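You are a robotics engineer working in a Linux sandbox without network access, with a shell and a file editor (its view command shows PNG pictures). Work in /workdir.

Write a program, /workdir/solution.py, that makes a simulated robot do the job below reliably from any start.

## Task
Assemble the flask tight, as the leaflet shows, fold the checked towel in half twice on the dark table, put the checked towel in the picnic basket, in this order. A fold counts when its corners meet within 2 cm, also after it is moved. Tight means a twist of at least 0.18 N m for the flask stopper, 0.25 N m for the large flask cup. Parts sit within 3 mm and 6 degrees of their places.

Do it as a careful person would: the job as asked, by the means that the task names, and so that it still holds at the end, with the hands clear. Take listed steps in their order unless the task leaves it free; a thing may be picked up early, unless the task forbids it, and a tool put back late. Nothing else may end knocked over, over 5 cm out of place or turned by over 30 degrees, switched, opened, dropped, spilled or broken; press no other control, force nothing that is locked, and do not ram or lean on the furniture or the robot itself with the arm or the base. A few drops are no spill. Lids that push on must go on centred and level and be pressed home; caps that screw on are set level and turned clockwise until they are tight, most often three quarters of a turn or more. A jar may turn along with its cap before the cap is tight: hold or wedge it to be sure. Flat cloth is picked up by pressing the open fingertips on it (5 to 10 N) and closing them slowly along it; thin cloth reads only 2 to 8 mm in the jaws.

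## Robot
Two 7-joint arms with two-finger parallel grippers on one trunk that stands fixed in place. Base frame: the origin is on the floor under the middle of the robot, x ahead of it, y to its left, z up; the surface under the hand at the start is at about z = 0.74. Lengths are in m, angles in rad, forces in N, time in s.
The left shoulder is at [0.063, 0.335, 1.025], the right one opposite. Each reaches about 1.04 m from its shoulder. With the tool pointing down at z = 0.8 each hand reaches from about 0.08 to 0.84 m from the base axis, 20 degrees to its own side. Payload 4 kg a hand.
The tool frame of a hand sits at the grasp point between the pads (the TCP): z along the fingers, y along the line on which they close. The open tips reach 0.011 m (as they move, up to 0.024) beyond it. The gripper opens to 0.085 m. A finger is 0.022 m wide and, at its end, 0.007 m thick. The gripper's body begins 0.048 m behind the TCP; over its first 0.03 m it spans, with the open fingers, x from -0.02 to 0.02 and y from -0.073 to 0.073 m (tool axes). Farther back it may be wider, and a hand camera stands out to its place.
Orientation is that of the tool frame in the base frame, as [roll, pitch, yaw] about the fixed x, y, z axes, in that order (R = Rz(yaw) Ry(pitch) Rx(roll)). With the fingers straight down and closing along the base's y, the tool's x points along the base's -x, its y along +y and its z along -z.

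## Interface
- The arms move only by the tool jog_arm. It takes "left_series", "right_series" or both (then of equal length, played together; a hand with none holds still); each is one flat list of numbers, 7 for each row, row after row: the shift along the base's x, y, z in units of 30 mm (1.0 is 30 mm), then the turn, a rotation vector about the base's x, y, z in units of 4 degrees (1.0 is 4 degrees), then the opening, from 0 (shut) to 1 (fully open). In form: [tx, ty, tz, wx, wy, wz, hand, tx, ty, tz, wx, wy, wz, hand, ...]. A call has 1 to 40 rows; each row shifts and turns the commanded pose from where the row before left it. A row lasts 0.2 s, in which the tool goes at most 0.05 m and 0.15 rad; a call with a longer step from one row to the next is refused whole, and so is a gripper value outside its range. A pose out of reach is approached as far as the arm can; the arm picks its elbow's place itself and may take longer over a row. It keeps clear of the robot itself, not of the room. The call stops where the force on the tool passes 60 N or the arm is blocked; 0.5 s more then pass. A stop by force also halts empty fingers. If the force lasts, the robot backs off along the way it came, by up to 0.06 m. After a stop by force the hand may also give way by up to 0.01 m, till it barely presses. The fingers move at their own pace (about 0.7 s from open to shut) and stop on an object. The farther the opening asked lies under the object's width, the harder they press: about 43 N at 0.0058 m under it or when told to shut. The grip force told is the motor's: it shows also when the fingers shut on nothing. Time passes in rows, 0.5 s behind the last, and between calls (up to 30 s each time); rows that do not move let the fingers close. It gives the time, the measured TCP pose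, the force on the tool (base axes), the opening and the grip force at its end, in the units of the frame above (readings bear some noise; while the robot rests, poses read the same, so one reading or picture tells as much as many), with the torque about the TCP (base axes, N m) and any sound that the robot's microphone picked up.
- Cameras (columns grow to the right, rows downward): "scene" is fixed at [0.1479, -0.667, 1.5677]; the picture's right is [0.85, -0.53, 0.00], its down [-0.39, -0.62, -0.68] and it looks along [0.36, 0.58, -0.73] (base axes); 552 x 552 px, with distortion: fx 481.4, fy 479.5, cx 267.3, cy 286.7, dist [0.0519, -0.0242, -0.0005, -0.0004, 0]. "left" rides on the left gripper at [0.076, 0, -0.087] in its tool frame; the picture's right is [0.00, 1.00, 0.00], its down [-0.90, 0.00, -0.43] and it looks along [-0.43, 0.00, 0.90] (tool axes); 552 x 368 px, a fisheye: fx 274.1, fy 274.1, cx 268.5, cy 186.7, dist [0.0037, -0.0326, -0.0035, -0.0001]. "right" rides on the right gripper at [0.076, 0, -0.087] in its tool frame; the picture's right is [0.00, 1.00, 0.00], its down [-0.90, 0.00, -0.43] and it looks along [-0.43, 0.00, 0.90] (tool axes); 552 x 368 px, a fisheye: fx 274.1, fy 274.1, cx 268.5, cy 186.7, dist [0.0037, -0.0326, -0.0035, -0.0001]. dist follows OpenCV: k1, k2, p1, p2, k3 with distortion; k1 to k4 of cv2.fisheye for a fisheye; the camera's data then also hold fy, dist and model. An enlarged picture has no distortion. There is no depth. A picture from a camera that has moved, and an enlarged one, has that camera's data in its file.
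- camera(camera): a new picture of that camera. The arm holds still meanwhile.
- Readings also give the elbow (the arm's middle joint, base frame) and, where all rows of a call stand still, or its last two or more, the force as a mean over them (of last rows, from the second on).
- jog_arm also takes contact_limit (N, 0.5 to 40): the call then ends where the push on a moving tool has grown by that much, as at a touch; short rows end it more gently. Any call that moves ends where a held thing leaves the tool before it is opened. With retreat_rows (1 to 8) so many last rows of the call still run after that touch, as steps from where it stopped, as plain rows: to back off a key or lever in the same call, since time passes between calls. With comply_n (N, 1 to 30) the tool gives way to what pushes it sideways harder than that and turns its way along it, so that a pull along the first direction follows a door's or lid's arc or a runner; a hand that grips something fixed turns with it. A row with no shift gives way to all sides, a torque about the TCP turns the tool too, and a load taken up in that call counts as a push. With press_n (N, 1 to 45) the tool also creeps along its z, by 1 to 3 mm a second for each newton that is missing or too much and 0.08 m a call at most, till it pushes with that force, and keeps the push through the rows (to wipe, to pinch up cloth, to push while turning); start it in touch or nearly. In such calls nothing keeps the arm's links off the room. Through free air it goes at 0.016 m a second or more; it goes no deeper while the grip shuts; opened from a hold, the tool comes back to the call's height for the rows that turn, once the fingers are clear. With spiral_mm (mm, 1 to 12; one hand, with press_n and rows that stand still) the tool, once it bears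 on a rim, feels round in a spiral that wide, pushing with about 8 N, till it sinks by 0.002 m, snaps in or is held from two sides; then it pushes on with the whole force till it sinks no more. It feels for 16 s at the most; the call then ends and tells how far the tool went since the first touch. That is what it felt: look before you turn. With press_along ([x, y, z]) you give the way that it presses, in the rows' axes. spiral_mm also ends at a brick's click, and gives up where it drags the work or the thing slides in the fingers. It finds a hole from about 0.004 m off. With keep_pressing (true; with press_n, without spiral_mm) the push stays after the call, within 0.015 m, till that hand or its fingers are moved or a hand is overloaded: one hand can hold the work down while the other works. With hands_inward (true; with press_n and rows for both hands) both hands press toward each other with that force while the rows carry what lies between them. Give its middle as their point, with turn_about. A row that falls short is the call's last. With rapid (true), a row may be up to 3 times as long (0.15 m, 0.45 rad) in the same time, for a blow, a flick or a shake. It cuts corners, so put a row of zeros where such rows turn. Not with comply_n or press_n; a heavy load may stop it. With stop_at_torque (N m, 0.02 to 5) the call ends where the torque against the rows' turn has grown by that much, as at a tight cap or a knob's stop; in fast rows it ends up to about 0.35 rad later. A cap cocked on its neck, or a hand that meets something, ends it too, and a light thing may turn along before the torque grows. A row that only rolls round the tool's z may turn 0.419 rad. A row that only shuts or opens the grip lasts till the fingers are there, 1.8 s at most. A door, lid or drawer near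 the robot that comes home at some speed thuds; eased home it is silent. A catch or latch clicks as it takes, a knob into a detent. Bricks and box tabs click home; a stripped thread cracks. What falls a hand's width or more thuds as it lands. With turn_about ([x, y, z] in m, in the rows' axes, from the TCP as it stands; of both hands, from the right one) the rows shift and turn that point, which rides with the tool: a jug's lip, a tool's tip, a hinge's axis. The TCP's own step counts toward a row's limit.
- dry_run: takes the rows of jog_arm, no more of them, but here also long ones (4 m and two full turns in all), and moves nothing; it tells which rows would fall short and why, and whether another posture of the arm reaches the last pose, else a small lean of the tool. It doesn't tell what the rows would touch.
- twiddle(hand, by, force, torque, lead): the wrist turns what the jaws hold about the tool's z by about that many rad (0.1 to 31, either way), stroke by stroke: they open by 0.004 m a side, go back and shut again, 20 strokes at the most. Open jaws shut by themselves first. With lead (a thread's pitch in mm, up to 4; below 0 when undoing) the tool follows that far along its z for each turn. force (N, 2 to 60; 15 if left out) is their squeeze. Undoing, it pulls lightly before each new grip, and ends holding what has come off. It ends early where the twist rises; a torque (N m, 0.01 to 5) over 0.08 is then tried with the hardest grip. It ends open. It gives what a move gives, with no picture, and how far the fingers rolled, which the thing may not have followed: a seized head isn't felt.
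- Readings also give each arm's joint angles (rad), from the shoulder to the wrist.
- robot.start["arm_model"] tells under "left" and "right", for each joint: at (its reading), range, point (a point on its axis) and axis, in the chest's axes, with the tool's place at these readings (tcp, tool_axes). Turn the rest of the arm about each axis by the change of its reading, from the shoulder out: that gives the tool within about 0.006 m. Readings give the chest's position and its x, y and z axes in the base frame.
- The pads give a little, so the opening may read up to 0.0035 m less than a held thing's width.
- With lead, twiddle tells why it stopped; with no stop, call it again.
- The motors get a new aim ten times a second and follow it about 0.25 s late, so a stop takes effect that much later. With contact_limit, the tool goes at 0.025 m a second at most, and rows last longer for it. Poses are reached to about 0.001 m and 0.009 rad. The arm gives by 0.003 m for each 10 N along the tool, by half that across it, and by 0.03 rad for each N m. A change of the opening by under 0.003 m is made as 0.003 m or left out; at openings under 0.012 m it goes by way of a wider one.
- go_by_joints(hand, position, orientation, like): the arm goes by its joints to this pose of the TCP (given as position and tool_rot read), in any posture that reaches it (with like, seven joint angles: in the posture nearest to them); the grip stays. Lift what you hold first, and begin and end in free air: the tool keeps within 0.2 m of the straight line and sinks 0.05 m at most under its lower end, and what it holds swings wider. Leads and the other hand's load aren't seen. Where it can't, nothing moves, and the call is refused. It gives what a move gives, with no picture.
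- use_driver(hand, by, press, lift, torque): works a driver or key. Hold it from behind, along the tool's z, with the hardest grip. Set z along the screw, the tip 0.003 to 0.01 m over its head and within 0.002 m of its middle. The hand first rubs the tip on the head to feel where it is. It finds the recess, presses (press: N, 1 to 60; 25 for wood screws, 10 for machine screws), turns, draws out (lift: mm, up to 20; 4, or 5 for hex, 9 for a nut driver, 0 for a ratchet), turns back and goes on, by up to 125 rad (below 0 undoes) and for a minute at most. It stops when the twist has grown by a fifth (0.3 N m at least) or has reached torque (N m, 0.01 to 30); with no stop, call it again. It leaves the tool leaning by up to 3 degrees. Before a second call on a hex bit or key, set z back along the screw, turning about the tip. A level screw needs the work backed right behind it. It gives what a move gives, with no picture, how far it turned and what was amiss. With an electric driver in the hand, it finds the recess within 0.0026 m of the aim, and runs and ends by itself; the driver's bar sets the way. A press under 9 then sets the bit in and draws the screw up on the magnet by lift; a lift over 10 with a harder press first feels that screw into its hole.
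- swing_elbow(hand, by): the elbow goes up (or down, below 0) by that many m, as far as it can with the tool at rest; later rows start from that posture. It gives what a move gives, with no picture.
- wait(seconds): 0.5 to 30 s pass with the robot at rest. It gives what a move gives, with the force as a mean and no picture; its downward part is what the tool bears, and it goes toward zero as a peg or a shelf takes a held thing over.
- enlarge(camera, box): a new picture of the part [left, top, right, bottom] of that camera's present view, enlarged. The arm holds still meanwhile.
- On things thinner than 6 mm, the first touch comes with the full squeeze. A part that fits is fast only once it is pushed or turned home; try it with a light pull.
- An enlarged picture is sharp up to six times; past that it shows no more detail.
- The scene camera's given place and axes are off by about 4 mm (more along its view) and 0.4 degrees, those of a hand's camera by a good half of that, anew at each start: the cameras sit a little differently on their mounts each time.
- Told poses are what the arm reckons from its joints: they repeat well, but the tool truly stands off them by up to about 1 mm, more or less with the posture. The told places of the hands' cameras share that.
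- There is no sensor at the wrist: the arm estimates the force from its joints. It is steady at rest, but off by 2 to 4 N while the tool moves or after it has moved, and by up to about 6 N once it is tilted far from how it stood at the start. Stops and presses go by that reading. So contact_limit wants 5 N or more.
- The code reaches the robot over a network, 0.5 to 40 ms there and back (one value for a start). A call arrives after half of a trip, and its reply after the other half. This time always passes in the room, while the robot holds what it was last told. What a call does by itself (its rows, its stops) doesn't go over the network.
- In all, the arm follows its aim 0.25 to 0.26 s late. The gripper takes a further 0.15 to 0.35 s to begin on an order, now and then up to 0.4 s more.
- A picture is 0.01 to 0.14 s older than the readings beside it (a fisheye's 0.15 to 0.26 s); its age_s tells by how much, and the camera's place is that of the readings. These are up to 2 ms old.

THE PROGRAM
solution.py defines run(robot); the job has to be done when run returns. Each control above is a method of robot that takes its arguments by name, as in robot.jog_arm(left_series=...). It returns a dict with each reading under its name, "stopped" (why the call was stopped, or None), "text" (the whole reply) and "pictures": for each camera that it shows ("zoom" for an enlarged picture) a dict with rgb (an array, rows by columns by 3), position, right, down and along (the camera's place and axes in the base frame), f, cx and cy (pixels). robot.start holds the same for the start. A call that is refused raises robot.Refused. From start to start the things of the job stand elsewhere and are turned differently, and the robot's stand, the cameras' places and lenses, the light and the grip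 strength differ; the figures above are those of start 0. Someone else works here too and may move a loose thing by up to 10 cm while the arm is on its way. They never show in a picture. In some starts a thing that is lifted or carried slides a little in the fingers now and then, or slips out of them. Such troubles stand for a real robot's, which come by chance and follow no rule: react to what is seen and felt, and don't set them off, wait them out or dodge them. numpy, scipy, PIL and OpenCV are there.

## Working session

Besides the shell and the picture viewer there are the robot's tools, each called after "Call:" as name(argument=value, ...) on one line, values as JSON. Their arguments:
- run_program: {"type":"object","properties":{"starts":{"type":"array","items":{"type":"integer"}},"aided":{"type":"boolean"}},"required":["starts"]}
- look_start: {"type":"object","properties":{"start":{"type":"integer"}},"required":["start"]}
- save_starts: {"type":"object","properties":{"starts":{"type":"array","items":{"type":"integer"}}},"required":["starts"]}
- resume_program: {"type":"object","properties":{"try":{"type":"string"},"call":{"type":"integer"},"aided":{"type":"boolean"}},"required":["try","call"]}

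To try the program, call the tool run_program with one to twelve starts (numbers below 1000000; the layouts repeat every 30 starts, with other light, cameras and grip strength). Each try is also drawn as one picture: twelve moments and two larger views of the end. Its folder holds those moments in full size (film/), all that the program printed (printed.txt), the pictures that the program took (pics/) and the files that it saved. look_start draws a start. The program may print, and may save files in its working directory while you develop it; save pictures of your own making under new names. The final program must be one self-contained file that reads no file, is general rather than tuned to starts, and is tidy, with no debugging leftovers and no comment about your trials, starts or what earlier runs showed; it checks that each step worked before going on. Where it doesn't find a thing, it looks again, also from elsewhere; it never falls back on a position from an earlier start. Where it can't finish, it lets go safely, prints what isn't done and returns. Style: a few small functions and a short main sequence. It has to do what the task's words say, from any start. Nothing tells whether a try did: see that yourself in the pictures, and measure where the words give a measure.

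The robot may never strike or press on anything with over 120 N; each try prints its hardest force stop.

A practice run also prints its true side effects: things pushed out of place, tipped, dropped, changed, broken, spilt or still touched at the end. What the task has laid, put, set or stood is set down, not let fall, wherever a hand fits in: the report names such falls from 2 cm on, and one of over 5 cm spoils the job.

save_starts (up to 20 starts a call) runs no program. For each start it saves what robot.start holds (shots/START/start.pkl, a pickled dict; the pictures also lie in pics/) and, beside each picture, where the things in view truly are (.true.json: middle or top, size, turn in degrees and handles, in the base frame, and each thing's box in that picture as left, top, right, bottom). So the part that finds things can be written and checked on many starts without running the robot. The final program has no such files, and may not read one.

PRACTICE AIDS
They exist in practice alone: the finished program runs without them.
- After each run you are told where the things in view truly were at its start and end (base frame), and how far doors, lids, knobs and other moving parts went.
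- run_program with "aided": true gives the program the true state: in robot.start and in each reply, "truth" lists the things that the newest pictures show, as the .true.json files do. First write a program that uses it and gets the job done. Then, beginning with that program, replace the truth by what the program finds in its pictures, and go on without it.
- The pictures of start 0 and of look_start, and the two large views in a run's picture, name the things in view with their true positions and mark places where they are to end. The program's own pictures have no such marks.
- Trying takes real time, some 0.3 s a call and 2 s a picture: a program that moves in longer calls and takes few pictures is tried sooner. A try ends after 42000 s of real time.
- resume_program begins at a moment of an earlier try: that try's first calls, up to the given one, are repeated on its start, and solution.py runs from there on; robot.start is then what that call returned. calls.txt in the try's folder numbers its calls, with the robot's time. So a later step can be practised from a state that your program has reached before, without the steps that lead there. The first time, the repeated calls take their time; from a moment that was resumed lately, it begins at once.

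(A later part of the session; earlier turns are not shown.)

```bash
cd /workdir && cat dev/dbg.py dev/cloth.py dev/x16.py dev/x30.py
```

```text
import json, time
np.set_printoptions(precision=4, suppress=True, linewidth=200)
def log(*a):
    with open('log.txt','a') as f: print(*[round(float(v),4) if isinstance(v,(float,np.floating)) else v for v in a],file=f)
def show(a,tag):
    L=a.readings; h=a.side
    log(f'  {tag} {h[0]} t',L['clock'],np.round(a.position,4),np.round(a.attitude,2),'F',L[h+'_ft_force'],'T',L[h+'_ft_torque'],'op',L[h+'_opening'],L[h+'_finger_force'])
    for l in L['text'].split('\n'):
        if not l.startswith(('clock','left_','right_','chest','left joints','right joints')): log('      >',l[:200])
def tru(a,n):
    for t in a.readings.get('truth',[]):
        if t['name']==n: return {k:v for k,v in t.items() if k not in('name','size','box','corners')}
_call=Arm.call
def _logged(self,control,**k):
    r=_call(self,control,**k)
    if control in('jog_arm','go_by_joints') and (r['stopped'] or 'out of reach' in r['text']) and 'contact_limit' not in k:
        log('   !!',r['clock'],[l[:130] for l in r['text'].split('\n') if not l.startswith(('clock','left_','right_','chest','left joints','right joints'))][-1:],*([[r[h+k] for k in('_elbow','_position','_joint angles')] for h in('left','right')] if 'blocked' in r['text'] else []))
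    return r
Arm.call=_logged

import time as _t, pickle
T0=_t.time()
def tw(a,tag=''):
    t=tru(a,'checked towel')
    if t is None: log(tag,'no truth'); return None
    c=np.array(t['own_corners']); log(tag,'t',a.readings['clock'],'real',round(_t.time()-T0),str(np.round((c-[0,0,TABLE])*1000).astype(int).tolist()).replace(' ',''),'open',t['lies_open'],{k:v for k,v in t.items() if k not in('centre','own_corners','lies_open','top_z')} or ''); return c
def scene(a,tag=''):
    a.call('camera',camera='scene'); return tw(a,tag)
def arms_of(robot):
    R=dict(robot.start); return Arm(robot,'left',R),Arm(robot,'right',R)
def which(a):
    a.call('camera',camera='scene'); b=tru(a,'picnic basket')['top']
    return min(LAYOUTS,key=lambda s:length(np.array(LAYOUTS[s]['basket'][:2])-b[:2]))
def true_table(s):
    Y=LAYOUTS[s]; cx,cy=Y['table']; t=Table.__new__(Table); t.grid=g=Grid((0.1,-1.1),(1.05,0.95),0.005); x,y=np.moveaxis(g.xy,-1,0)
    t.front,t.back=cx-0.26,cx+0.25; t.top=(abs(x-cx)<0.26)&(abs(y-cy)<1); t.parts={p.name:p for p in (FLASK,*PARTS)}
    t.tall=(x>Y['leaf'][0]-0.0725)&(abs(y-Y['leaf'][1])<0.21)|(x>cx+0.08)&(y>cy+0.2)
    b=Y['basket']; t.clutter=t.tall|(y>cy+0.11)
    t.to_tall,t.to_clutter=t.distances(t.tall),t.distances(t.clutter); t.things={}; t.walls=t.tall&False; t.set_basket((np.array(b[:2]),np.radians(b[2]+90)))
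    depth=Y['leaf'][0]-0.0725-t.front
    zone=Zone(t.front+min(depth,0.367),float(np.clip(0,b[1]+0.125+0.26,cy+0.11-0.3)))
    return t,zone
def prelude(arms):
    """set the loose parts down along the back of the table, by their true places"""
    s=which(arms[0]); Y=LAYOUTS[s]; cx,cy=Y['table']; table,zone=true_table(s); log('layout',s,Y['table'],zone)
    play({a:a.line([0.42,a.aim[1],1.15]) for a in arms})
    for a in arms: a.swing(*rest_pose(a))
    byname={p.name:p for p in (FLASK,*PARTS)}; gone=set()
    def update():
        for n,p in byname.items():
            t=tru(arms[0],n)
            if t and n not in gone: table.things[n]=Thing(np.array(t['centre'][:2]),p)
    for n,xy in Y['parts'].items(): table.things[n]=Thing(np.array(xy),byname[n])
    arms[0].call('camera',camera='scene'); update()
    global locate
    def locate(arm,table,name):
        arm.picture(); update(); return table.things[name]
    inside=lambda xy:(xy[...,0]<table.front+0.38)&(xy[...,1]<zone.y+0.4)
    for k in range(14):
        todo=[n for n,t in table.things.items() if inside(t.xy)]
        if not todo: break
        n=min(todo,key=lambda n:-table.things[n].xy[1]-0.3*(n==FLASK.name))
        xy=table.grid.xy[::2,::2].reshape(-1,2); xy=xy[~inside(xy)&(table.grid.lookup(table.to_clutter,xy)>0.03)&(xy[:,0]<table.back-0.03)&(xy[:,0]>table.front+0.03)&(table.apart(xy,[n])>0.068)]
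        xy=xy[np.argsort(-xy[:,0]-0.3*xy[:,1])]
        try: move(arms,table,n,xy)
        except Failure as f:
            log('prelude',f)
            for a in arms:
                if a.load: a.go(at([table.front-0.06,a.aim[1]],0.2),(0,0,0)); let_go(a)
            if not isinstance(f,Mishap): table.things.pop(n,None); gone.add(n)
            else: arms[0].picture(); update()
    for a in arms: rest(a,table)
    log('prelude done',arms[0].readings['clock'],round(_t.time()-T0),{n:t.xy for n,t in table.things.items()})
    return s,table,zone
PK=[]
def keep(v,tag,c=None):
    im=np.ascontiguousarray(v['rgb'][...,::-1]); s=300/max(im.shape[:2]); im=cv2.resize(im,None,fx=s,fy=s,interpolation=cv2.INTER_AREA); o=np.zeros((300,300,3),np.uint8); o[:im.shape[0],:im.shape[1]]=im
    if c is not None:
        for k,q in enumerate(project(v,c)*s):
            if np.all(np.abs(q)<1000): cv2.circle(o,(int(q[0]),int(q[1])),4,(255,0,0),1); cv2.putText(o,str(k),(int(q[0])+5,int(q[1])),0,0.45,(255,0,0),1)
    cv2.putText(o,tag,(3,14),0,0.5,(0,255,0),1); PK.append(o)
    t=PK+[o*0]*(-len(PK)%4); cv2.imwrite('peek.png',np.vstack([np.hstack(t[i:i+4]) for i in range(0,len(t),4)]))
def corners(a):
    t=tru(a,'checked towel'); return None if t is None else np.array(t['own_corners'])
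def peek(a,tag,p=None,r=0.045):
    v=a.close_up(tips_of(a) if p is None else p,r); keep(v,tag+' '+a.side[0],corners(a))
def peek_scene(a,tag,p,r=0.3):
    cam=a.call('camera',camera='scene')['pictures']['scene']; c=corners(a); q=project(cam,p); w=r*cam['f']/length(p-cam['position'])
    v=a.call('enlarge',camera='scene',box=[int(x) for x in np.clip([q[0]-w,q[1]-w,q[0]+w,q[1]+w],0,552)])['pictures']['zoom']; keep(v,tag,c)

V={}; N=[0]
def rel(arms,tag): return scene(list(arms)[0],'   '+tag)
def st(arms,tag): log('   ',tag,*[f"{a.side[0]} {1000*a.opening:.1f}/{float(a.read('finger_force')):.0f}" for a in arms])
def draw(views,o,c=None):
    g=o.grid; P=g.level(0.003); im=np.where((g.xy[...,1]>o.centre[1])[...,None],sample(views[0],P),sample(views[1],P))[...,::-1].astype(np.uint8)
    im[o.mask&~morph(o.mask,cv2.MORPH_ERODE,1)]=(0,255,0); im=im[::-1,::-1].copy(); px=lambda p:tuple(int(v) for v in (np.array(g.shape)-1-(p[:2]-g.low)/g.pitch)[::-1])
    for p in o.vertices: cv2.circle(im,px(p),2,(0,0,255),-1)
    for k,p in enumerate([] if c is None else c): cv2.circle(im,px(p),3,(255,0,0),1); cv2.putText(im,str(k),(px(p)[0]+5,px(p)[1]),0,0.4,(255,0,0),1)
    m=int(np.clip(px(o.centre)[0],150,im.shape[1]-150)); V['grid']=g,m; return im[20:240,m-150:m+150].copy()
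def record(arms,views,table,zone,o):
    c=corners(arms[-1]); tw(arms[-1],'SIGHT %d size %s area %.3f miss %s'%(N[0],np.round(o.size*1000),o.area/LONG/SHORT,[round(1000*o.corner(e,b)[1]) for e in (-1,1) for b in (1,-1)]))
    pickle.dump((views,c,V.get('layout'),tuple(zone)),open('sight%d.pkl'%N[0],'wb')); cv2.imwrite('sight%d.png'%N[0],draw(views,o,c)); N[0]+=1
def mark(points):
    f='sight%d.png'%(N[0]-1); im=cv2.imread(f); g,m=V['grid']
    for p in points:
        q=(np.array(g.shape)-1-(p[:2]-g.low)/g.pitch)[::-1]-[m-150,20]; cv2.drawMarker(im,(int(q[0]),int(q[1])),(255,0,255),cv2.MARKER_TILTED_CROSS,8,2)
    cv2.imwrite(f,im)
def resumed(robot):
    arms=arms_of(robot); s=which(arms[0]); table,zone=true_table(s); V['layout']=s; return arms,s,table,zone
def gaps(a):
    c=scene(a,'RESULT'); d=c[:,None]-c; log('   max gap xy %.0f xyz %.0f'%(1000*length(d[...,:2]).max(),1000*length(d).max()),'pairs',[round(1000*length(c[i]-c[j])) for i,j in((0,3),(1,2),(0,1),(3,2))])

def begin(arms):
    V['layout']=s=which(arms[0]) if 'truth' in arms[0].readings else 0; log('layout',s,LAYOUTS[s]['table'])
def miss(arm,name,xy,first=False):
    if first: return np.round(1000*(xy[:2]-LAYOUTS[V['layout']]['parts'][name])).astype(int)
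    t=tru(arm,name); return None if t is None else (np.round(1000*(xy[:2]-t['centre'][:2]),1),t.get('tilt'))
def run(robot):
    arms=L,R=arms_of(robot); s,table,zone=prelude(arms); V['layout']=s; b=LAYOUTS[s]['basket']
    try:
        o=spread_out(arms,table,zone)
        fold_lengthwise(arms,table,zone,o); o=see_towel(arms,table,zone); gaps(L); peek_scene(L,'f1',at(o.centre,0),0.25)
        fold_across(arms,table,zone,o); o=see_towel(arms,table,zone); gaps(L); peek_scene(L,'f2',at(o.centre,0),0.15)
        pack(arms,table,o,(np.array(b[:2]),np.radians(b[2]+90))); rest(R,table); gaps(L); peek_scene(L,'end',at(b[:2],0),0.2)
    except Failure as f: log('FAILED',f)
def run(robot):
    arms,s,table,zone=resumed(robot); L,R=arms; b=LAYOUTS[s]['basket']; gaps(L)
    o=see_towel(arms,table,zone)
    try:
        pack(arms,table,o,(np.array(b[:2]),np.radians(b[2]+90)))
    except Failure as f: log('FAILED',f); return
    R.go(at(np.array(b[:2])+[-0.05,0.0],0.25),(0,0.2,0),pause=2); peek(R,'end',at(b[:2],0.01),0.16); gaps(L)
```

```bash
cd /workdir && cat src/b_see.py src/c_table.py
```

```text
def in_view(camera, points):
    """Which points a hand camera sees past its open fingers."""
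    column, row = np.moveaxis(project(camera, points), -1, 0)
    u, v = (column - camera["cx"]) / camera["f"], (row - camera["cy"]) / camera["f"]
    return (np.hypot(u, v) < 0.93) & (row > 1) & (v < 0.5) & ((v < 0.11) | (np.abs(u) < 0.26))


def tones(rgb, wood):
    """Log lightness, redness and blueness, each against the table's colour."""
    red, green, blue = np.moveaxis(np.log((rgb + 4.0) / (wood + 4.0)), -1, 0)
    return np.stack([green, red - green, blue - green], -1).astype(np.float32)


def wood_colour(camera):
    """The table's colour in this picture."""
    pixels = camera["rgb"][::3, ::3].reshape(-1, 3).astype(float) + 1
    red, green, blue = pixels.T
    brown = (red > 1.25 * green) & (red < 1.65 * green) & (green > 1.2 * blue) & (green < 1.7 * blue) & (red > 45)
    return np.median(pixels[brown] if brown.sum() > 200 else pixels, axis=0)


def blend(views, points, feature=lambda image: image):
    """The tones (or a feature of them) at a 2-d array of points, mostly from the pictures that look steeply on them."""
    total, weight = 0, 1e-9
    for view in views:
        rays = view["position"] - points
        share = (in_view(view, points) * (rays[..., 2] / length(rays)) ** 4)[..., None]
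        total += share * feature(tones(sample(view, points), wood_colour(view)))
        weight += share
    return total / weight


def edginess(image):
    """The log strength of the clearest edge near each cell."""
    image = cv2.GaussianBlur(image * np.float32([0.6, 1.5, 1]), (0, 0), 1)
    edges = length(np.concatenate(np.gradient(image, axis=(0, 1)), -1))
    return np.log(cv2.dilate(edges, disc(2)) + 0.005)[..., None]


def annulus(inner, outer, pitch):
    """A filter that takes the mean between two radii."""
    steps = np.arange(-round(outer / pitch) - 1, round(outer / pitch) + 2) * pitch
    radius = np.hypot(*np.meshgrid(steps, steps))
    weights = np.clip(np.minimum(radius - inner, outer - radius) / pitch + 0.5, 0, 1)
    return (weights / weights.sum()).astype(np.float32)


def disc(radius):
    return cv2.getStructuringElement(cv2.MORPH_ELLIPSE, (2 * radius + 1, 2 * radius + 1))


class Grid:
    """Square cells over a stretch of the table; the first index runs along x."""

    def __init__(self, low, high, pitch):
        self.low, self.pitch = np.array(low, float), pitch
        self.xy = np.stack(np.meshgrid(*(np.arange(a, b, pitch) for a, b in zip(low, high)), indexing="ij"), -1)
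        self.shape = self.xy.shape[:2]

    def level(self, height):
        return np.dstack([self.xy, np.full(self.shape, TABLE + height)])

    def places(self, cells):
        """Where these cells lie, given in OpenCV's order."""
        return self.low + cells.reshape(-1, 2)[:, ::-1] * self.pitch

    def lookup(self, values, xy):
        index = np.moveaxis((np.asarray(xy)[..., :2] - self.low) / self.pitch, -1, 0)
        return ndimage.map_coordinates(values, index.reshape(2, -1), order=1, mode="nearest").reshape(index.shape[1:])


def hull(mask):
    """The filled convex hull of a mask."""
    filled = np.zeros(mask.shape, np.uint8)
    if mask.any():
        cv2.fillConvexPoly(filled, cv2.convexHull(cv2.findNonZero(mask.astype(np.uint8))), 1)
    return filled > 0


def blobs(mask):
    """The connected pieces of a mask, largest first."""
    labels, count = ndimage.label(mask)
    sizes = np.bincount(labels.ravel())[1:]
    return [labels == index + 1 for index in np.argsort(-sizes)[:20]] if count else []


def morph(mask, operation, radius):
    return cv2.morphologyEx(mask.astype(np.uint8), operation, disc(radius)) > 0


def peaks(grid, score, least, count):
    """The places of the highest separate peaks of a score."""
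    cells = np.argwhere((score == ndimage.maximum_filter(score, round(0.04 / grid.pitch))) & (score > least))
    cells = sorted(map(tuple, cells), key=lambda cell: -score[cell])[:count]
    V["scores"] = [score[cell] for cell in cells]
    return [grid.xy[cell] for cell in cells]


# ---------------------------------------------------------------- the flask's parts

# Sizes in m. radius: of the outline; waist: where the pads take it, so far (hold) under its top;
# hole, rim: radii of the top face; tone: that face's colour, as tones() gives it; clear: the least contrast of its rims;
# seat: height of the part's foot in the finished flask; thread: how far it screws down to that.
Part = namedtuple("Part", "name radius waist hold hole rim height tone clear seat thread")
FLASK = Part("tea flask", 0.0303, 0.0234, 0.028, 0.0148, 0.0176, 0.162, (0.55, -0.32, 0.29), 0.27, 0.000, 0)
SLEEVE = Part("cork sleeve", 0.0303, 0.0303, 0.008, 0.0273, 0.0303, 0.060, (0.25, -0.04, -0.05), 0.25, 0.030, 0)
BAND = Part("grip band", 0.0303, 0.0303, 0.010, 0.0273, 0.0303, 0.018, (0.42, -0.08, -0.65), 0.3, 0.090, 0)
RING = Part("shoulder ring", 0.0282, 0.0282, 0.008, 0.0239, 0.0282, 0.010, (0.15, 0.20, -0.12), 0.3, 0.130, 0)
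INFUSER = Part("leaf infuser", 0.0173, 0.0173, 0.005, 0.0109, 0.0173, 0.050, (0.70, -0.31, 0.31), 0.45, 0.120, 0)
SEAL = Part("stopper seal", 0.0174, 0.0174, 0.007, 0.0079, 0.0174, 0.012, (-0.30, 0.65, 0.23), 0.4, 0.167, 0)
STOPPER = Part("flask stopper", 0.0174, 0.0174, 0.011, 0, 0.0172, 0.023, (-0.15, -0.28, 0.29), 0.4, 0.170, 0.006)
SMALL_CUP = Part("small flask cup", 0.0222, 0.0222, 0.020, 0, 0.0219, 0.048, (0.95, -0.32, 0.28), 0.7, 0.150, 0)
LARGE_CUP = Part("large flask cup", 0.0270, 0.0270, 0.020, 0, 0.0267, 0.062, (0.20, -0.65, 0.14), 0.15, 0.140, 0.0045)
PARTS = (SLEEVE, BAND, RING, INFUSER, SEAL, STOPPER, SMALL_CUP, LARGE_CUP)
TWISTS = {STOPPER.name: 0.3, LARGE_CUP.name: 0.4}       # N m; well over what counts as tight
LEAD = 0.003                                # pitch of both threads
TONE_WEIGHTS = np.array([0.4, 1.5, 1.0], np.float32)

# A part that has fallen over. hue: the redness and blueness of its side; light: the range of its lightness;
# profile: (radius, height) from the foot up; grip: the (radius, height) where it is taken;
# tilts: the angles from upright at which it may have come to rest.
Shape = namedtuple("Shape", "hue light profile grip tilts")
LYING, UPSIDE_DOWN = np.pi / 2, np.pi
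SHAPES = {
    FLASK.name: Shape((-0.6, 0.06), (-3, 3), ((0.0295, 0), (0.0295, 0.03), (0.026, 0.03), (0.026, 0.13)),
                      (0.0267, 0.085), (LYING,)),
    SLEEVE.name: Shape((-0.02, -0.15), (-0.8, 3), ((0.0303, 0), (0.0303, 0.06)), (0.0303, 0.03), (LYING,)),
    BAND.name: Shape((-0.06, -0.7), (-0.8, 3), ((0.0303, 0), (0.0303, 0.018)), (0.0303, 0.009), (LYING,)),
    RING.name: Shape((0.22, -0.18), (-0.8, 3), ((0.0282, 0), (0.0282, 0.01)), (0.0282, 0.005), (LYING,)),
    INFUSER.name: Shape((-0.27, 0.23), (-3, 3), ((0.014, 0), (0.014, 0.042), (0.0173, 0.042), (0.0173, 0.05)),
                        (0.0173, 0.044), (LYING - 0.1, UPSIDE_DOWN)),
    SEAL.name: Shape((0.6, 0.2), (-3, 0.3), ((0.0095, 0), (0.0095, 0.005), (0.0174, 0.005), (0.0174, 0.012)),
                     (0.0174, 0.007), (LYING, UPSIDE_DOWN)),
    STOPPER.name: Shape((-0.25, 0.24), (-3, -0.1), ((0.007, 0), (0.007, 0.007), (0.0174, 0.007), (0.0174, 0.023)),
                        (0.0174, 0.015), (0.6, LYING, UPSIDE_DOWN)),
    SMALL_CUP.name: Shape((-0.27, 0.22), (-0.3, 3), ((0.0222, 0), (0.0222, 0.048)), (0.0222, 0.024), (LYING, UPSIDE_DOWN)),
    LARGE_CUP.name: Shape((-0.6, 0.06), (-3, 3), ((0.027, 0), (0.027, 0.062)), (0.027, 0.031), (LYING, UPSIDE_DOWN))}


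def rims_of(part):
    return [radius for radius in (part.hole, part.rim) if radius]


def stray(image, part):
    """How far these tones lie from that of the part's top."""
    return length((image - np.float32(part.tone)) * TONE_WEIGHTS)


def likeness(part, image, pitch):
    """For each cell of a level view in tones, how much it looks like the middle of the part's top."""
    def mean(values, inner, outer):
        return cv2.filter2D(values, -1, annulus(inner, outer, pitch))

    radius = 0.022 if part is FLASK else part.rim
    inner = part.hole + 0.0007 if part.hole else -1
    face = mean(image, inner, radius - 0.0007)
    contrast = [length(face - mean(image, radius + 0.002, radius + 0.006))]
    if part.hole:
        contrast.append(length(face - mean(image, part.hole - 0.005, part.hole - 0.001)))
    contrast = np.minimum(np.mean(contrast, 0), 2 * np.min(contrast, 0)).clip(0, 0.6 if part.hole else 0.3)
    return contrast - 2 * mean(stray(image, part), inner, radius - 0.0007)


def candidates(part, views, on_table):
    """The likeliest places of an upright part in these hand pictures, best first."""
    grid = Grid((0.2, -0.8), (0.95, 0.85), 0.002)
    total, weight = np.zeros(grid.shape), np.zeros(grid.shape)
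    points = grid.level(part.height)
    for view in views:
        row, column = ((view["position"][:2] - grid.low) / grid.pitch).astype(int)
        window = np.s_[max(row - 140, 0):row + 140, max(column - 130, 0):max(column + 130, 1)]
        seen = cv2.erode(in_view(view, points[window]).astype(np.uint8), disc(int(part.radius / grid.pitch)),
                         borderValue=0)
        rays = view["position"] - points[window]
        share = seen * (rays[..., 2] / length(rays)) ** 6
        total[window] += share * likeness(part, tones(sample(view, points[window]), wood_colour(view)), grid.pitch)
        weight[window] += share
    return peaks(grid, np.where((weight > 0.05) & on_table(grid.xy), total / (weight + 1e-9), -9), -0.6, 3)


def hue_share(image, shape):
    """From 0 for the table to 1 where these tones are those of the part's side."""
    ratio = (image[..., 1] + 1j * image[..., 2]) / complex(*shape.hue)
    lit = (shape.light[0] < image[..., 0]) & (image[..., 0] < shape.light[1])
    return np.float32(lit * np.clip(2.2 * (ratio.real - 0.48), 0, 1) * np.clip(3 - 4.5 * np.abs(np.angle(ratio)), 0, 1))


def extent(part):
    """How far a part reaches from its middle."""
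    return np.hypot(part.radius, part.height / 2)


def fallen_candidates(part, views, on_table):
    """The likeliest places of a part that may lie any way up, best first."""
    grid, blur = Grid((0.2, -0.8), (0.95, 0.85), 0.003), extent(part) / 0.006
    share = hue_share(blend(views, grid.level(part.radius)), SHAPES[part.name])
    score = ndimage.gaussian_filter(share, blur) - ndimage.gaussian_filter(share, 2 * blur)
    return peaks(grid, score * on_table(grid.xy), 0.06, 3)


def grip_height(shape, tilt):
    """How high above the table a part's grip lies when it rests at this tilt."""
    return max(radius * np.sin(tilt) - (height - shape.grip[1]) * np.cos(tilt) for radius, height in shape.profile)


def silhouette(lens, grid, shape, grip, tilt, toward):
    """The cells of the table that a part hides from the lens, with its grip at this point and tilted that way."""
    axes = Rotation.from_euler("ZY", [toward, tilt]).as_matrix()
    rays = np.array([grip + (radius * SPOKES + (height - shape.grip[1]) * UP) @ axes.T - lens
                     for radius, height in shape.profile])
    circles = ((lens + rays * (TABLE - lens[2]) / rays[..., 2:])[..., 1::-1] - grid.low[::-1]) / grid.pitch
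    mask = np.zeros(grid.shape, np.uint8)
    for pair in zip(circles, circles[1:]):
        cv2.fillConvexPoly(mask, cv2.convexHull(np.int32(16 * np.vstack(pair))), 1, shift=4)
    return mask > 0


def fit_silhouette(camera, wood, part, xy):
    """(merit, xy of the grip, tilt, toward) for the resting pose near xy that best explains a close-up."""
    shape, lens, play_cells = SHAPES[part.name], camera["position"], max(30, int(700 * extent(part)))
    grid = Grid(xy - 1.3 * extent(part) - 0.035, xy + 1.3 * extent(part) + 0.035, 0.0007)
    share = hue_share(tones(sample(camera, grid.level(0), cv2.blur(camera["rgb"], (3, 3))), wood), shape)
    fits = []
    for tilt in shape.tilts:
        height = grip_height(shape, tilt)
        for toward in [0] if tilt == UPSIDE_DOWN else np.arange(0, 2 * np.pi, 0.0025 / extent(part)):
            grip = xy + (shape.grip[1] - shape.profile[-1][1] / 2) * np.sin(tilt) * heading(toward)
            mask = silhouette(lens, grid, shape, at(grip, height), tilt, toward)[(slice(play_cells, -play_cells),) * 2]
            inner, outer = mask & ~morph(mask, cv2.MORPH_ERODE, 4), morph(mask, cv2.MORPH_DILATE, 4) & ~mask
            response = cv2.matchTemplate(share, np.float32(inner / inner.sum() - outer / outer.sum()), cv2.TM_CCORR)
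            shift = (np.array(cv2.minMaxLoc(response)[3][::-1]) - play_cells) * grid.pitch
            fits.append((response.max(), grip + shift * (1 - height / (lens[2] - TABLE)), tilt, toward))
    V["fits"] = [(round(max(f[0] for f in fits if f[2] == t), 2), round(t, 1)) for t in shape.tilts]
    return max(fits, key=lambda fit: fit[0])


# ---------------------------------------------------------------- the table

# tilt: from upright, or None if that is not known; toward: the bearing to which a tilted thing's top points
Thing = namedtuple("Thing", "xy part tilt toward", defaults=(0, 0))
BASKET = (0.29, 0.205, 0.055)               # its length, width and height


def thing_axis(thing):
    """A thing's part, its place, and its axis as seen from above."""
    return thing.part, thing.xy, np.sin(thing.tilt or 0) * heading(thing.toward)


def front_edge(views, about, ys):
    """Where the table's near edge runs, given roughly that and the ys of its bare cells."""
    grid = Grid((about - 0.03, np.percentile(ys, 20)), (about + 0.03, np.percentile(ys, 80)), 0.002)
    woodiness = np.median(blend(views, grid.level(0)) @ [1, 3, 0], 1)
    return grid.xy[np.argmax(np.gradient(ndimage.gaussian_filter1d(woodiness, 1))), 0, 0]


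class Table:
    """What stands where: the top's edges, leaflets, low clutter, and loose things as upright cylinders."""

    def __init__(self, views):
        self.grid = grid = Grid((0.1, -1.1), (1.05, 0.95), 0.005)
        points, x = grid.level(0), grid.xy[..., 0]
        seen = np.array([in_view(view, points) for view in views])
        light, red, blue = np.moveaxis([tones(sample(view, points), wood_colour(view)) for view in views], -1, 0)
        wood = seen & (np.abs(light + 0.05) < 0.45) & (np.abs(red + 0.04) < 0.11) & (np.abs(blue - 0.04) < 0.12)
        grey = seen & (red < -0.17) & (blue > 0.12)
        self.bare = morph(wood.sum(0) > 0.25 * seen.sum(0), cv2.MORPH_OPEN, 1)
        top = blobs(morph(self.bare, cv2.MORPH_OPEN, 3))[0]
        self.front, self.back = front_edge(views, np.percentile(x[top], 0.2), grid.xy[top][:, 1]), np.percentile(x[top], 99.8)
        self.top = hull(blobs(morph(self.bare, cv2.MORPH_OPEN, 1))[0])
        paper = (grey.sum(0) > 0.5 * seen.sum(0)) & ~self.bare & (x > self.front) & (x < self.back - 0.01)
        self.tall, self.walls, self.basket = np.zeros(grid.shape, bool), np.zeros(grid.shape, bool), None
        for sheet in blobs(morph(morph(paper, cv2.MORPH_CLOSE, 1), cv2.MORPH_OPEN, 3)):
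            if sheet.sum() > 150 and x[sheet].max() > self.back - 0.1 and x[sheet].min() > self.front + 0.15:
                self.tall |= hull(sheet)
        self.to_tall, self.things = self.distances(self.tall), {}
        self.parts = {part.name: part for part in (FLASK, *PARTS)}
        edges = blend(views, Grid(grid.low, grid.xy[-1, -1] + 0.001, grid.pitch / 2).level(0.005), edginess)[::2, ::2, 0]
        busy = (edges > np.median(edges[top]) + 0.9) & (x > self.front + 0.015) & (x < self.back - 0.025)
        self.set_clutter(morph(ndimage.binary_fill_holes(busy), cv2.MORPH_ERODE, 1))

    def distances(self, mask):
        return ndimage.distance_transform_edt(~mask) * self.grid.pitch

    def set_clutter(self, mask):
        self.clutter, self.to_clutter = mask, self.distances(mask | self.tall)

    def set_basket(self, basket):
        """Note where the basket stands; its walls count as clutter."""
        others, self.basket = self.clutter & ~self.walls, basket
        self.walls = self.in_basket(self.grid.xy) & ~self.in_basket(self.grid.xy, 0.012)
        self.set_clutter(others | self.walls)

    def in_basket(self, xy, inset=0.0):
        centre, angle = self.basket
        offsets = (xy - centre) @ np.transpose([heading(angle), heading(angle + np.pi / 2)])
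        return np.all(np.abs(offsets) < np.divide(BASKET[:2], 2) - inset, -1)

    def wipe(self, xy, radius):
        """Strike a loose thing's own traces from the clutter."""
        away = length(self.grid.xy - xy)
        labels, _ = ndimage.label(self.clutter)
        for label in set(labels[away < radius]) - {0}:
            trace = labels == label
            self.set_clutter(self.clutter & ~(trace if away[trace].max() < radius + 0.06 else away < radius + 0.025))

    def holds(self, xy):
        """Whether a thing could stand at these places."""
        return ((self.grid.lookup(1.0 * self.top, xy) > 0.5) & (xy[..., 0] > self.front + 0.01) & (xy[..., 0] < self.back - 0.01)
                & (self.grid.lookup(self.to_tall, xy) > 0.01))

    def apart(self, xy, but=()):
        """How far these places lie from the nearest loose thing's middle."""
        return np.min([np.ones(np.shape(xy)[:-1])] + [length(xy - thing.xy) for name, thing in self.things.items()
                                                      if name not in but], 0)

    def room(self, centres, radii, but=(), slack=0):
        """The least gap between these balls and everything that stands on the table, give or take the slack."""
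        xy, height = centres[..., :2], centres[..., 2] - TABLE
        foot = xy - np.multiply.outer(height.clip(0, 0.29), [0.24, 0])        # leaflets lean back
        sides = [(self.grid.lookup(self.to_tall, foot), 0.29), (self.back + 0.03 - xy[..., 0], 9),
                 (self.grid.lookup(self.to_clutter, xy) - slack, 0.075)]
        for part, middle, axis in (thing_axis(thing) for name, thing in self.things.items() if name not in but):
            along = np.clip((xy - middle) @ axis, -part.height / 2, part.height / 2)
            sides.append((length(xy - middle - np.multiply.outer(along, axis)) - part.radius - slack,
                          max(part.height * (1 - length(axis)), 2 * part.radius * length(axis))))
        gaps = [np.hypot(np.maximum(across, 0), np.maximum(height - top, 0)) for across, top in sides]
        return (np.min(gaps, 0) - radii).min(-1)

    def spots(self, name, near, apart):
        """Free places for a loose thing, best first: so far from the others, and near this place."""
        xy = self.grid.xy[::3, ::3].reshape(-1, 2)
        xy = xy[(xy[:, 0] > self.front + 0.07) & (xy[:, 0] < self.back - 0.05) & self.holds(xy - [0, 0.1])
                & (self.grid.lookup(self.to_clutter, xy) > 0.055)]
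        gap = self.apart(xy, [name])
        order = np.argsort(0.1 * length(xy - near) - np.minimum(gap, apart))
        return xy[order][gap[order] > 0.07]


def hand_balls(position, attitude, width, load=None):
    """Balls that cover the hand and its load."""
    pad = width / 2
    paired = [(0, pad + 0.004, 0.008, 0.012), (0, pad + 0.012, -0.018, 0.015), (0, 0.052, -0.058, 0.022),
              (0.076, 0.02, -0.1, 0.03)]
    balls = paired + [(x, -y, z, radius) for x, y, z, radius in paired]
    balls = np.array(balls + [(0, 0, -z, 0.045) for z in (0.1, 0.15, 0.2, 0.25, 0.31)])
    centres, radii = position + balls[:, :3] @ tool_axes(attitude).T, balls[:, 3]
    if load:
        radius = load.part.radius
        centres, radii = np.vstack([centres, position - UP * (load.hang - radius / 2)]), np.append(radii, radius)
    return centres, radii


def hand_room(table, poses, width, load=None, but=(), slack=0):
    return min(table.room(*hand_balls(*pose, width, load), but, slack) for pose in poses)


def draw_in(arm, position, attitude):
    """The place nearest to this one, at its height, that the arm reaches in this attitude."""
    outward = np.append(heading(bearing(position - 0.31 * tool_axes(attitude)[:, 2] - arm.shoulder)), 0)
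    for shift in sorted(np.arange(-0.3, 0.15, 0.01), key=abs):
        if arm.reaches(position + shift * outward, attitude, 0.008):
            return position + shift * outward
    return position


def travel(arm, table, position, attitude, pause=0):
    """Go up, across and down to a pose, clear of everything on the way; a load is kept as low as that allows."""
    def clear_height(place, held):
        def merit(height):
            pose = draw_in(arm, at(place, height), held), held
            return min(hand_room(table, [pose], arm.width, arm.load, slack=0.025 if arm.load else 0.1), 0.02)

        return max(np.arange(floor, max(floor + 0.01, 0.5), 0.02), key=lambda height: merit(height) - 0.001 * height)

    ends = arm.aim[2] - TABLE, position[2] - TABLE
    floor = max(min(ends), 0.025 + arm.load.hang) if arm.load else max(ends)
    across = [(arm.aim, arm.attitude)] + arm.line([*position[:2], arm.aim[2]], attitude, 0.035)
    heights = ndimage.maximum_filter1d([clear_height(*pose) for pose in across], 3 if arm.load else 999)
    route = [(draw_in(arm, at(place, height), held), held) for (place, held), height in zip(across, heights)]
    poses = []
    for pose in route + [(position, attitude)]:
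        poses += arm.line(*pose, step=0.036 if arm.load else 0.045, start=poses[-1] if poses else None)
    if not play({arm: poses + poses[-1:] * pause}):
        raise Mishap(f"the {arm.side} arm was stopped on its way")


def best_attitude(arm, table, poses_of, width, pitches=(0,), but=(), yaws=np.arange(-3.6, 3.6, 0.15)):
    """(room, attitude) in which the arm reaches all positions of poses_of(attitude) with the most room."""
    choices = []
    for pitch in pitches:
        for yaw in yaws:
            attitude = np.array([yaw, pitch, 0])
            poses = [(position, attitude) for position in poses_of(attitude)]
            if all(arm.reaches(*pose) for pose in poses):
                room = hand_room(table, poses, width, but=but)
                twist = abs(yaw - bearing(poses[0][0] - arm.shoulder))
                choices.append((min(room, 0.025) - 0.002 * twist - 0.03 * abs(pitch), room, attitude))
    return max(choices, key=lambda choice: choice[0])[1:] if choices else (-1, None)


def rest_pose(arm):
    return np.array([0.42, 1.45 * arm.shoulder[1], 1.12]), np.array([0, 0.1, 0])


def elbow_astray(arm):
    return abs(arm.read("joint angles")[2]) > 0.3


def rest(arm, table):
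    """Park the arm high up on its own side, with its elbow up."""
    if length(arm.aim - rest_pose(arm)[0]) > 0.001:
        travel(arm, table, *rest_pose(arm))
    if elbow_astray(arm):
        arm.swing(*rest_pose(arm))


def rest_both(arms, table):
    for arm in arms:
        rest(arm, table)


def get_ready(arms):
    """Bring both arms from any start to their resting places."""
    play({arm: arm.line([0.42, arm.aim[1], 1.15]) for arm in arms})
    for arm in arms:
        arm.swing(*rest_pose(arm))


def survey(arms):
    """Hand pictures of the whole table, in three rows."""
    views = []
    for x, pitch, order in [(0.64, 0.5, 1), (0.5, 0.35, -1), (0.43, -0.15, 1)]:
        for sideways in [(0.6, -0.2), (0.4, -0.4), (0.2, -0.6), (0.0, -0.75)][::order]:
            paths = {arm: arm.line([x, y, 1.08], (0, pitch, 0)) for arm, y in zip(arms, sideways)}
            play({arm: poses + poses[-1:] * 3 for arm, poses in paths.items()})
            views += [arm.picture() for arm in arms]
    for index, arm in enumerate(arms):
        arm.wood = np.median([wood_colour(view) for view in views[index::2]], 0)
    return views


def find_basket(views):
    """The middle of the wicker basket and the bearing of its long side, or None."""
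    grid = Grid((0.15, -1.15), (0.95, 0.15), 0.003)
    yellow = -blend(views, grid.level(BASKET[2]))[..., 1:].sum(-1)
    pieces = blobs(morph(cv2.GaussianBlur(yellow, (0, 0), 1.5) > 0.12, cv2.MORPH_OPEN, 8))
    if not pieces:
        return None

    def walls(pose, outset):
        ahead, left = heading(pose[2]), heading(pose[2] + np.pi / 2)
        corners = [pose[:2] + a * (BASKET[0] / 2 + outset) * ahead + b * (BASKET[1] / 2 + outset) * left
                   for a, b in ((1, 1), (1, -1), (-1, -1), (-1, 1), (1, 1))]
        return grid.lookup(yellow, np.linspace(corners[:-1], corners[1:], 40)[3:-3]).mean(0)

    def contrast(pose):
        return walls(pose, -0.005) - walls(pose, 0.005)

    box = grid.places(cv2.boxPoints(cv2.minAreaRect(cv2.findNonZero(pieces[0].astype(np.uint8)))))
    long = max(box[1] - box[0], box[2] - box[1], key=length)
    rough = np.append(box.mean(0), bearing(long * np.sign(long[0])))
    pose = optimize.minimize(lambda pose: -contrast(pose).sum(), rough, method="Nelder-Mead", options={
        "initial_simplex": rough + np.vstack([np.zeros(3), np.diag([0.005, 0.005, 0.03])])}).x
    log("basket", rough, pose, contrast(pose))
    return (pose[:2], pose[2]) if np.sort(contrast(pose))[1] > 0.05 else None
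```

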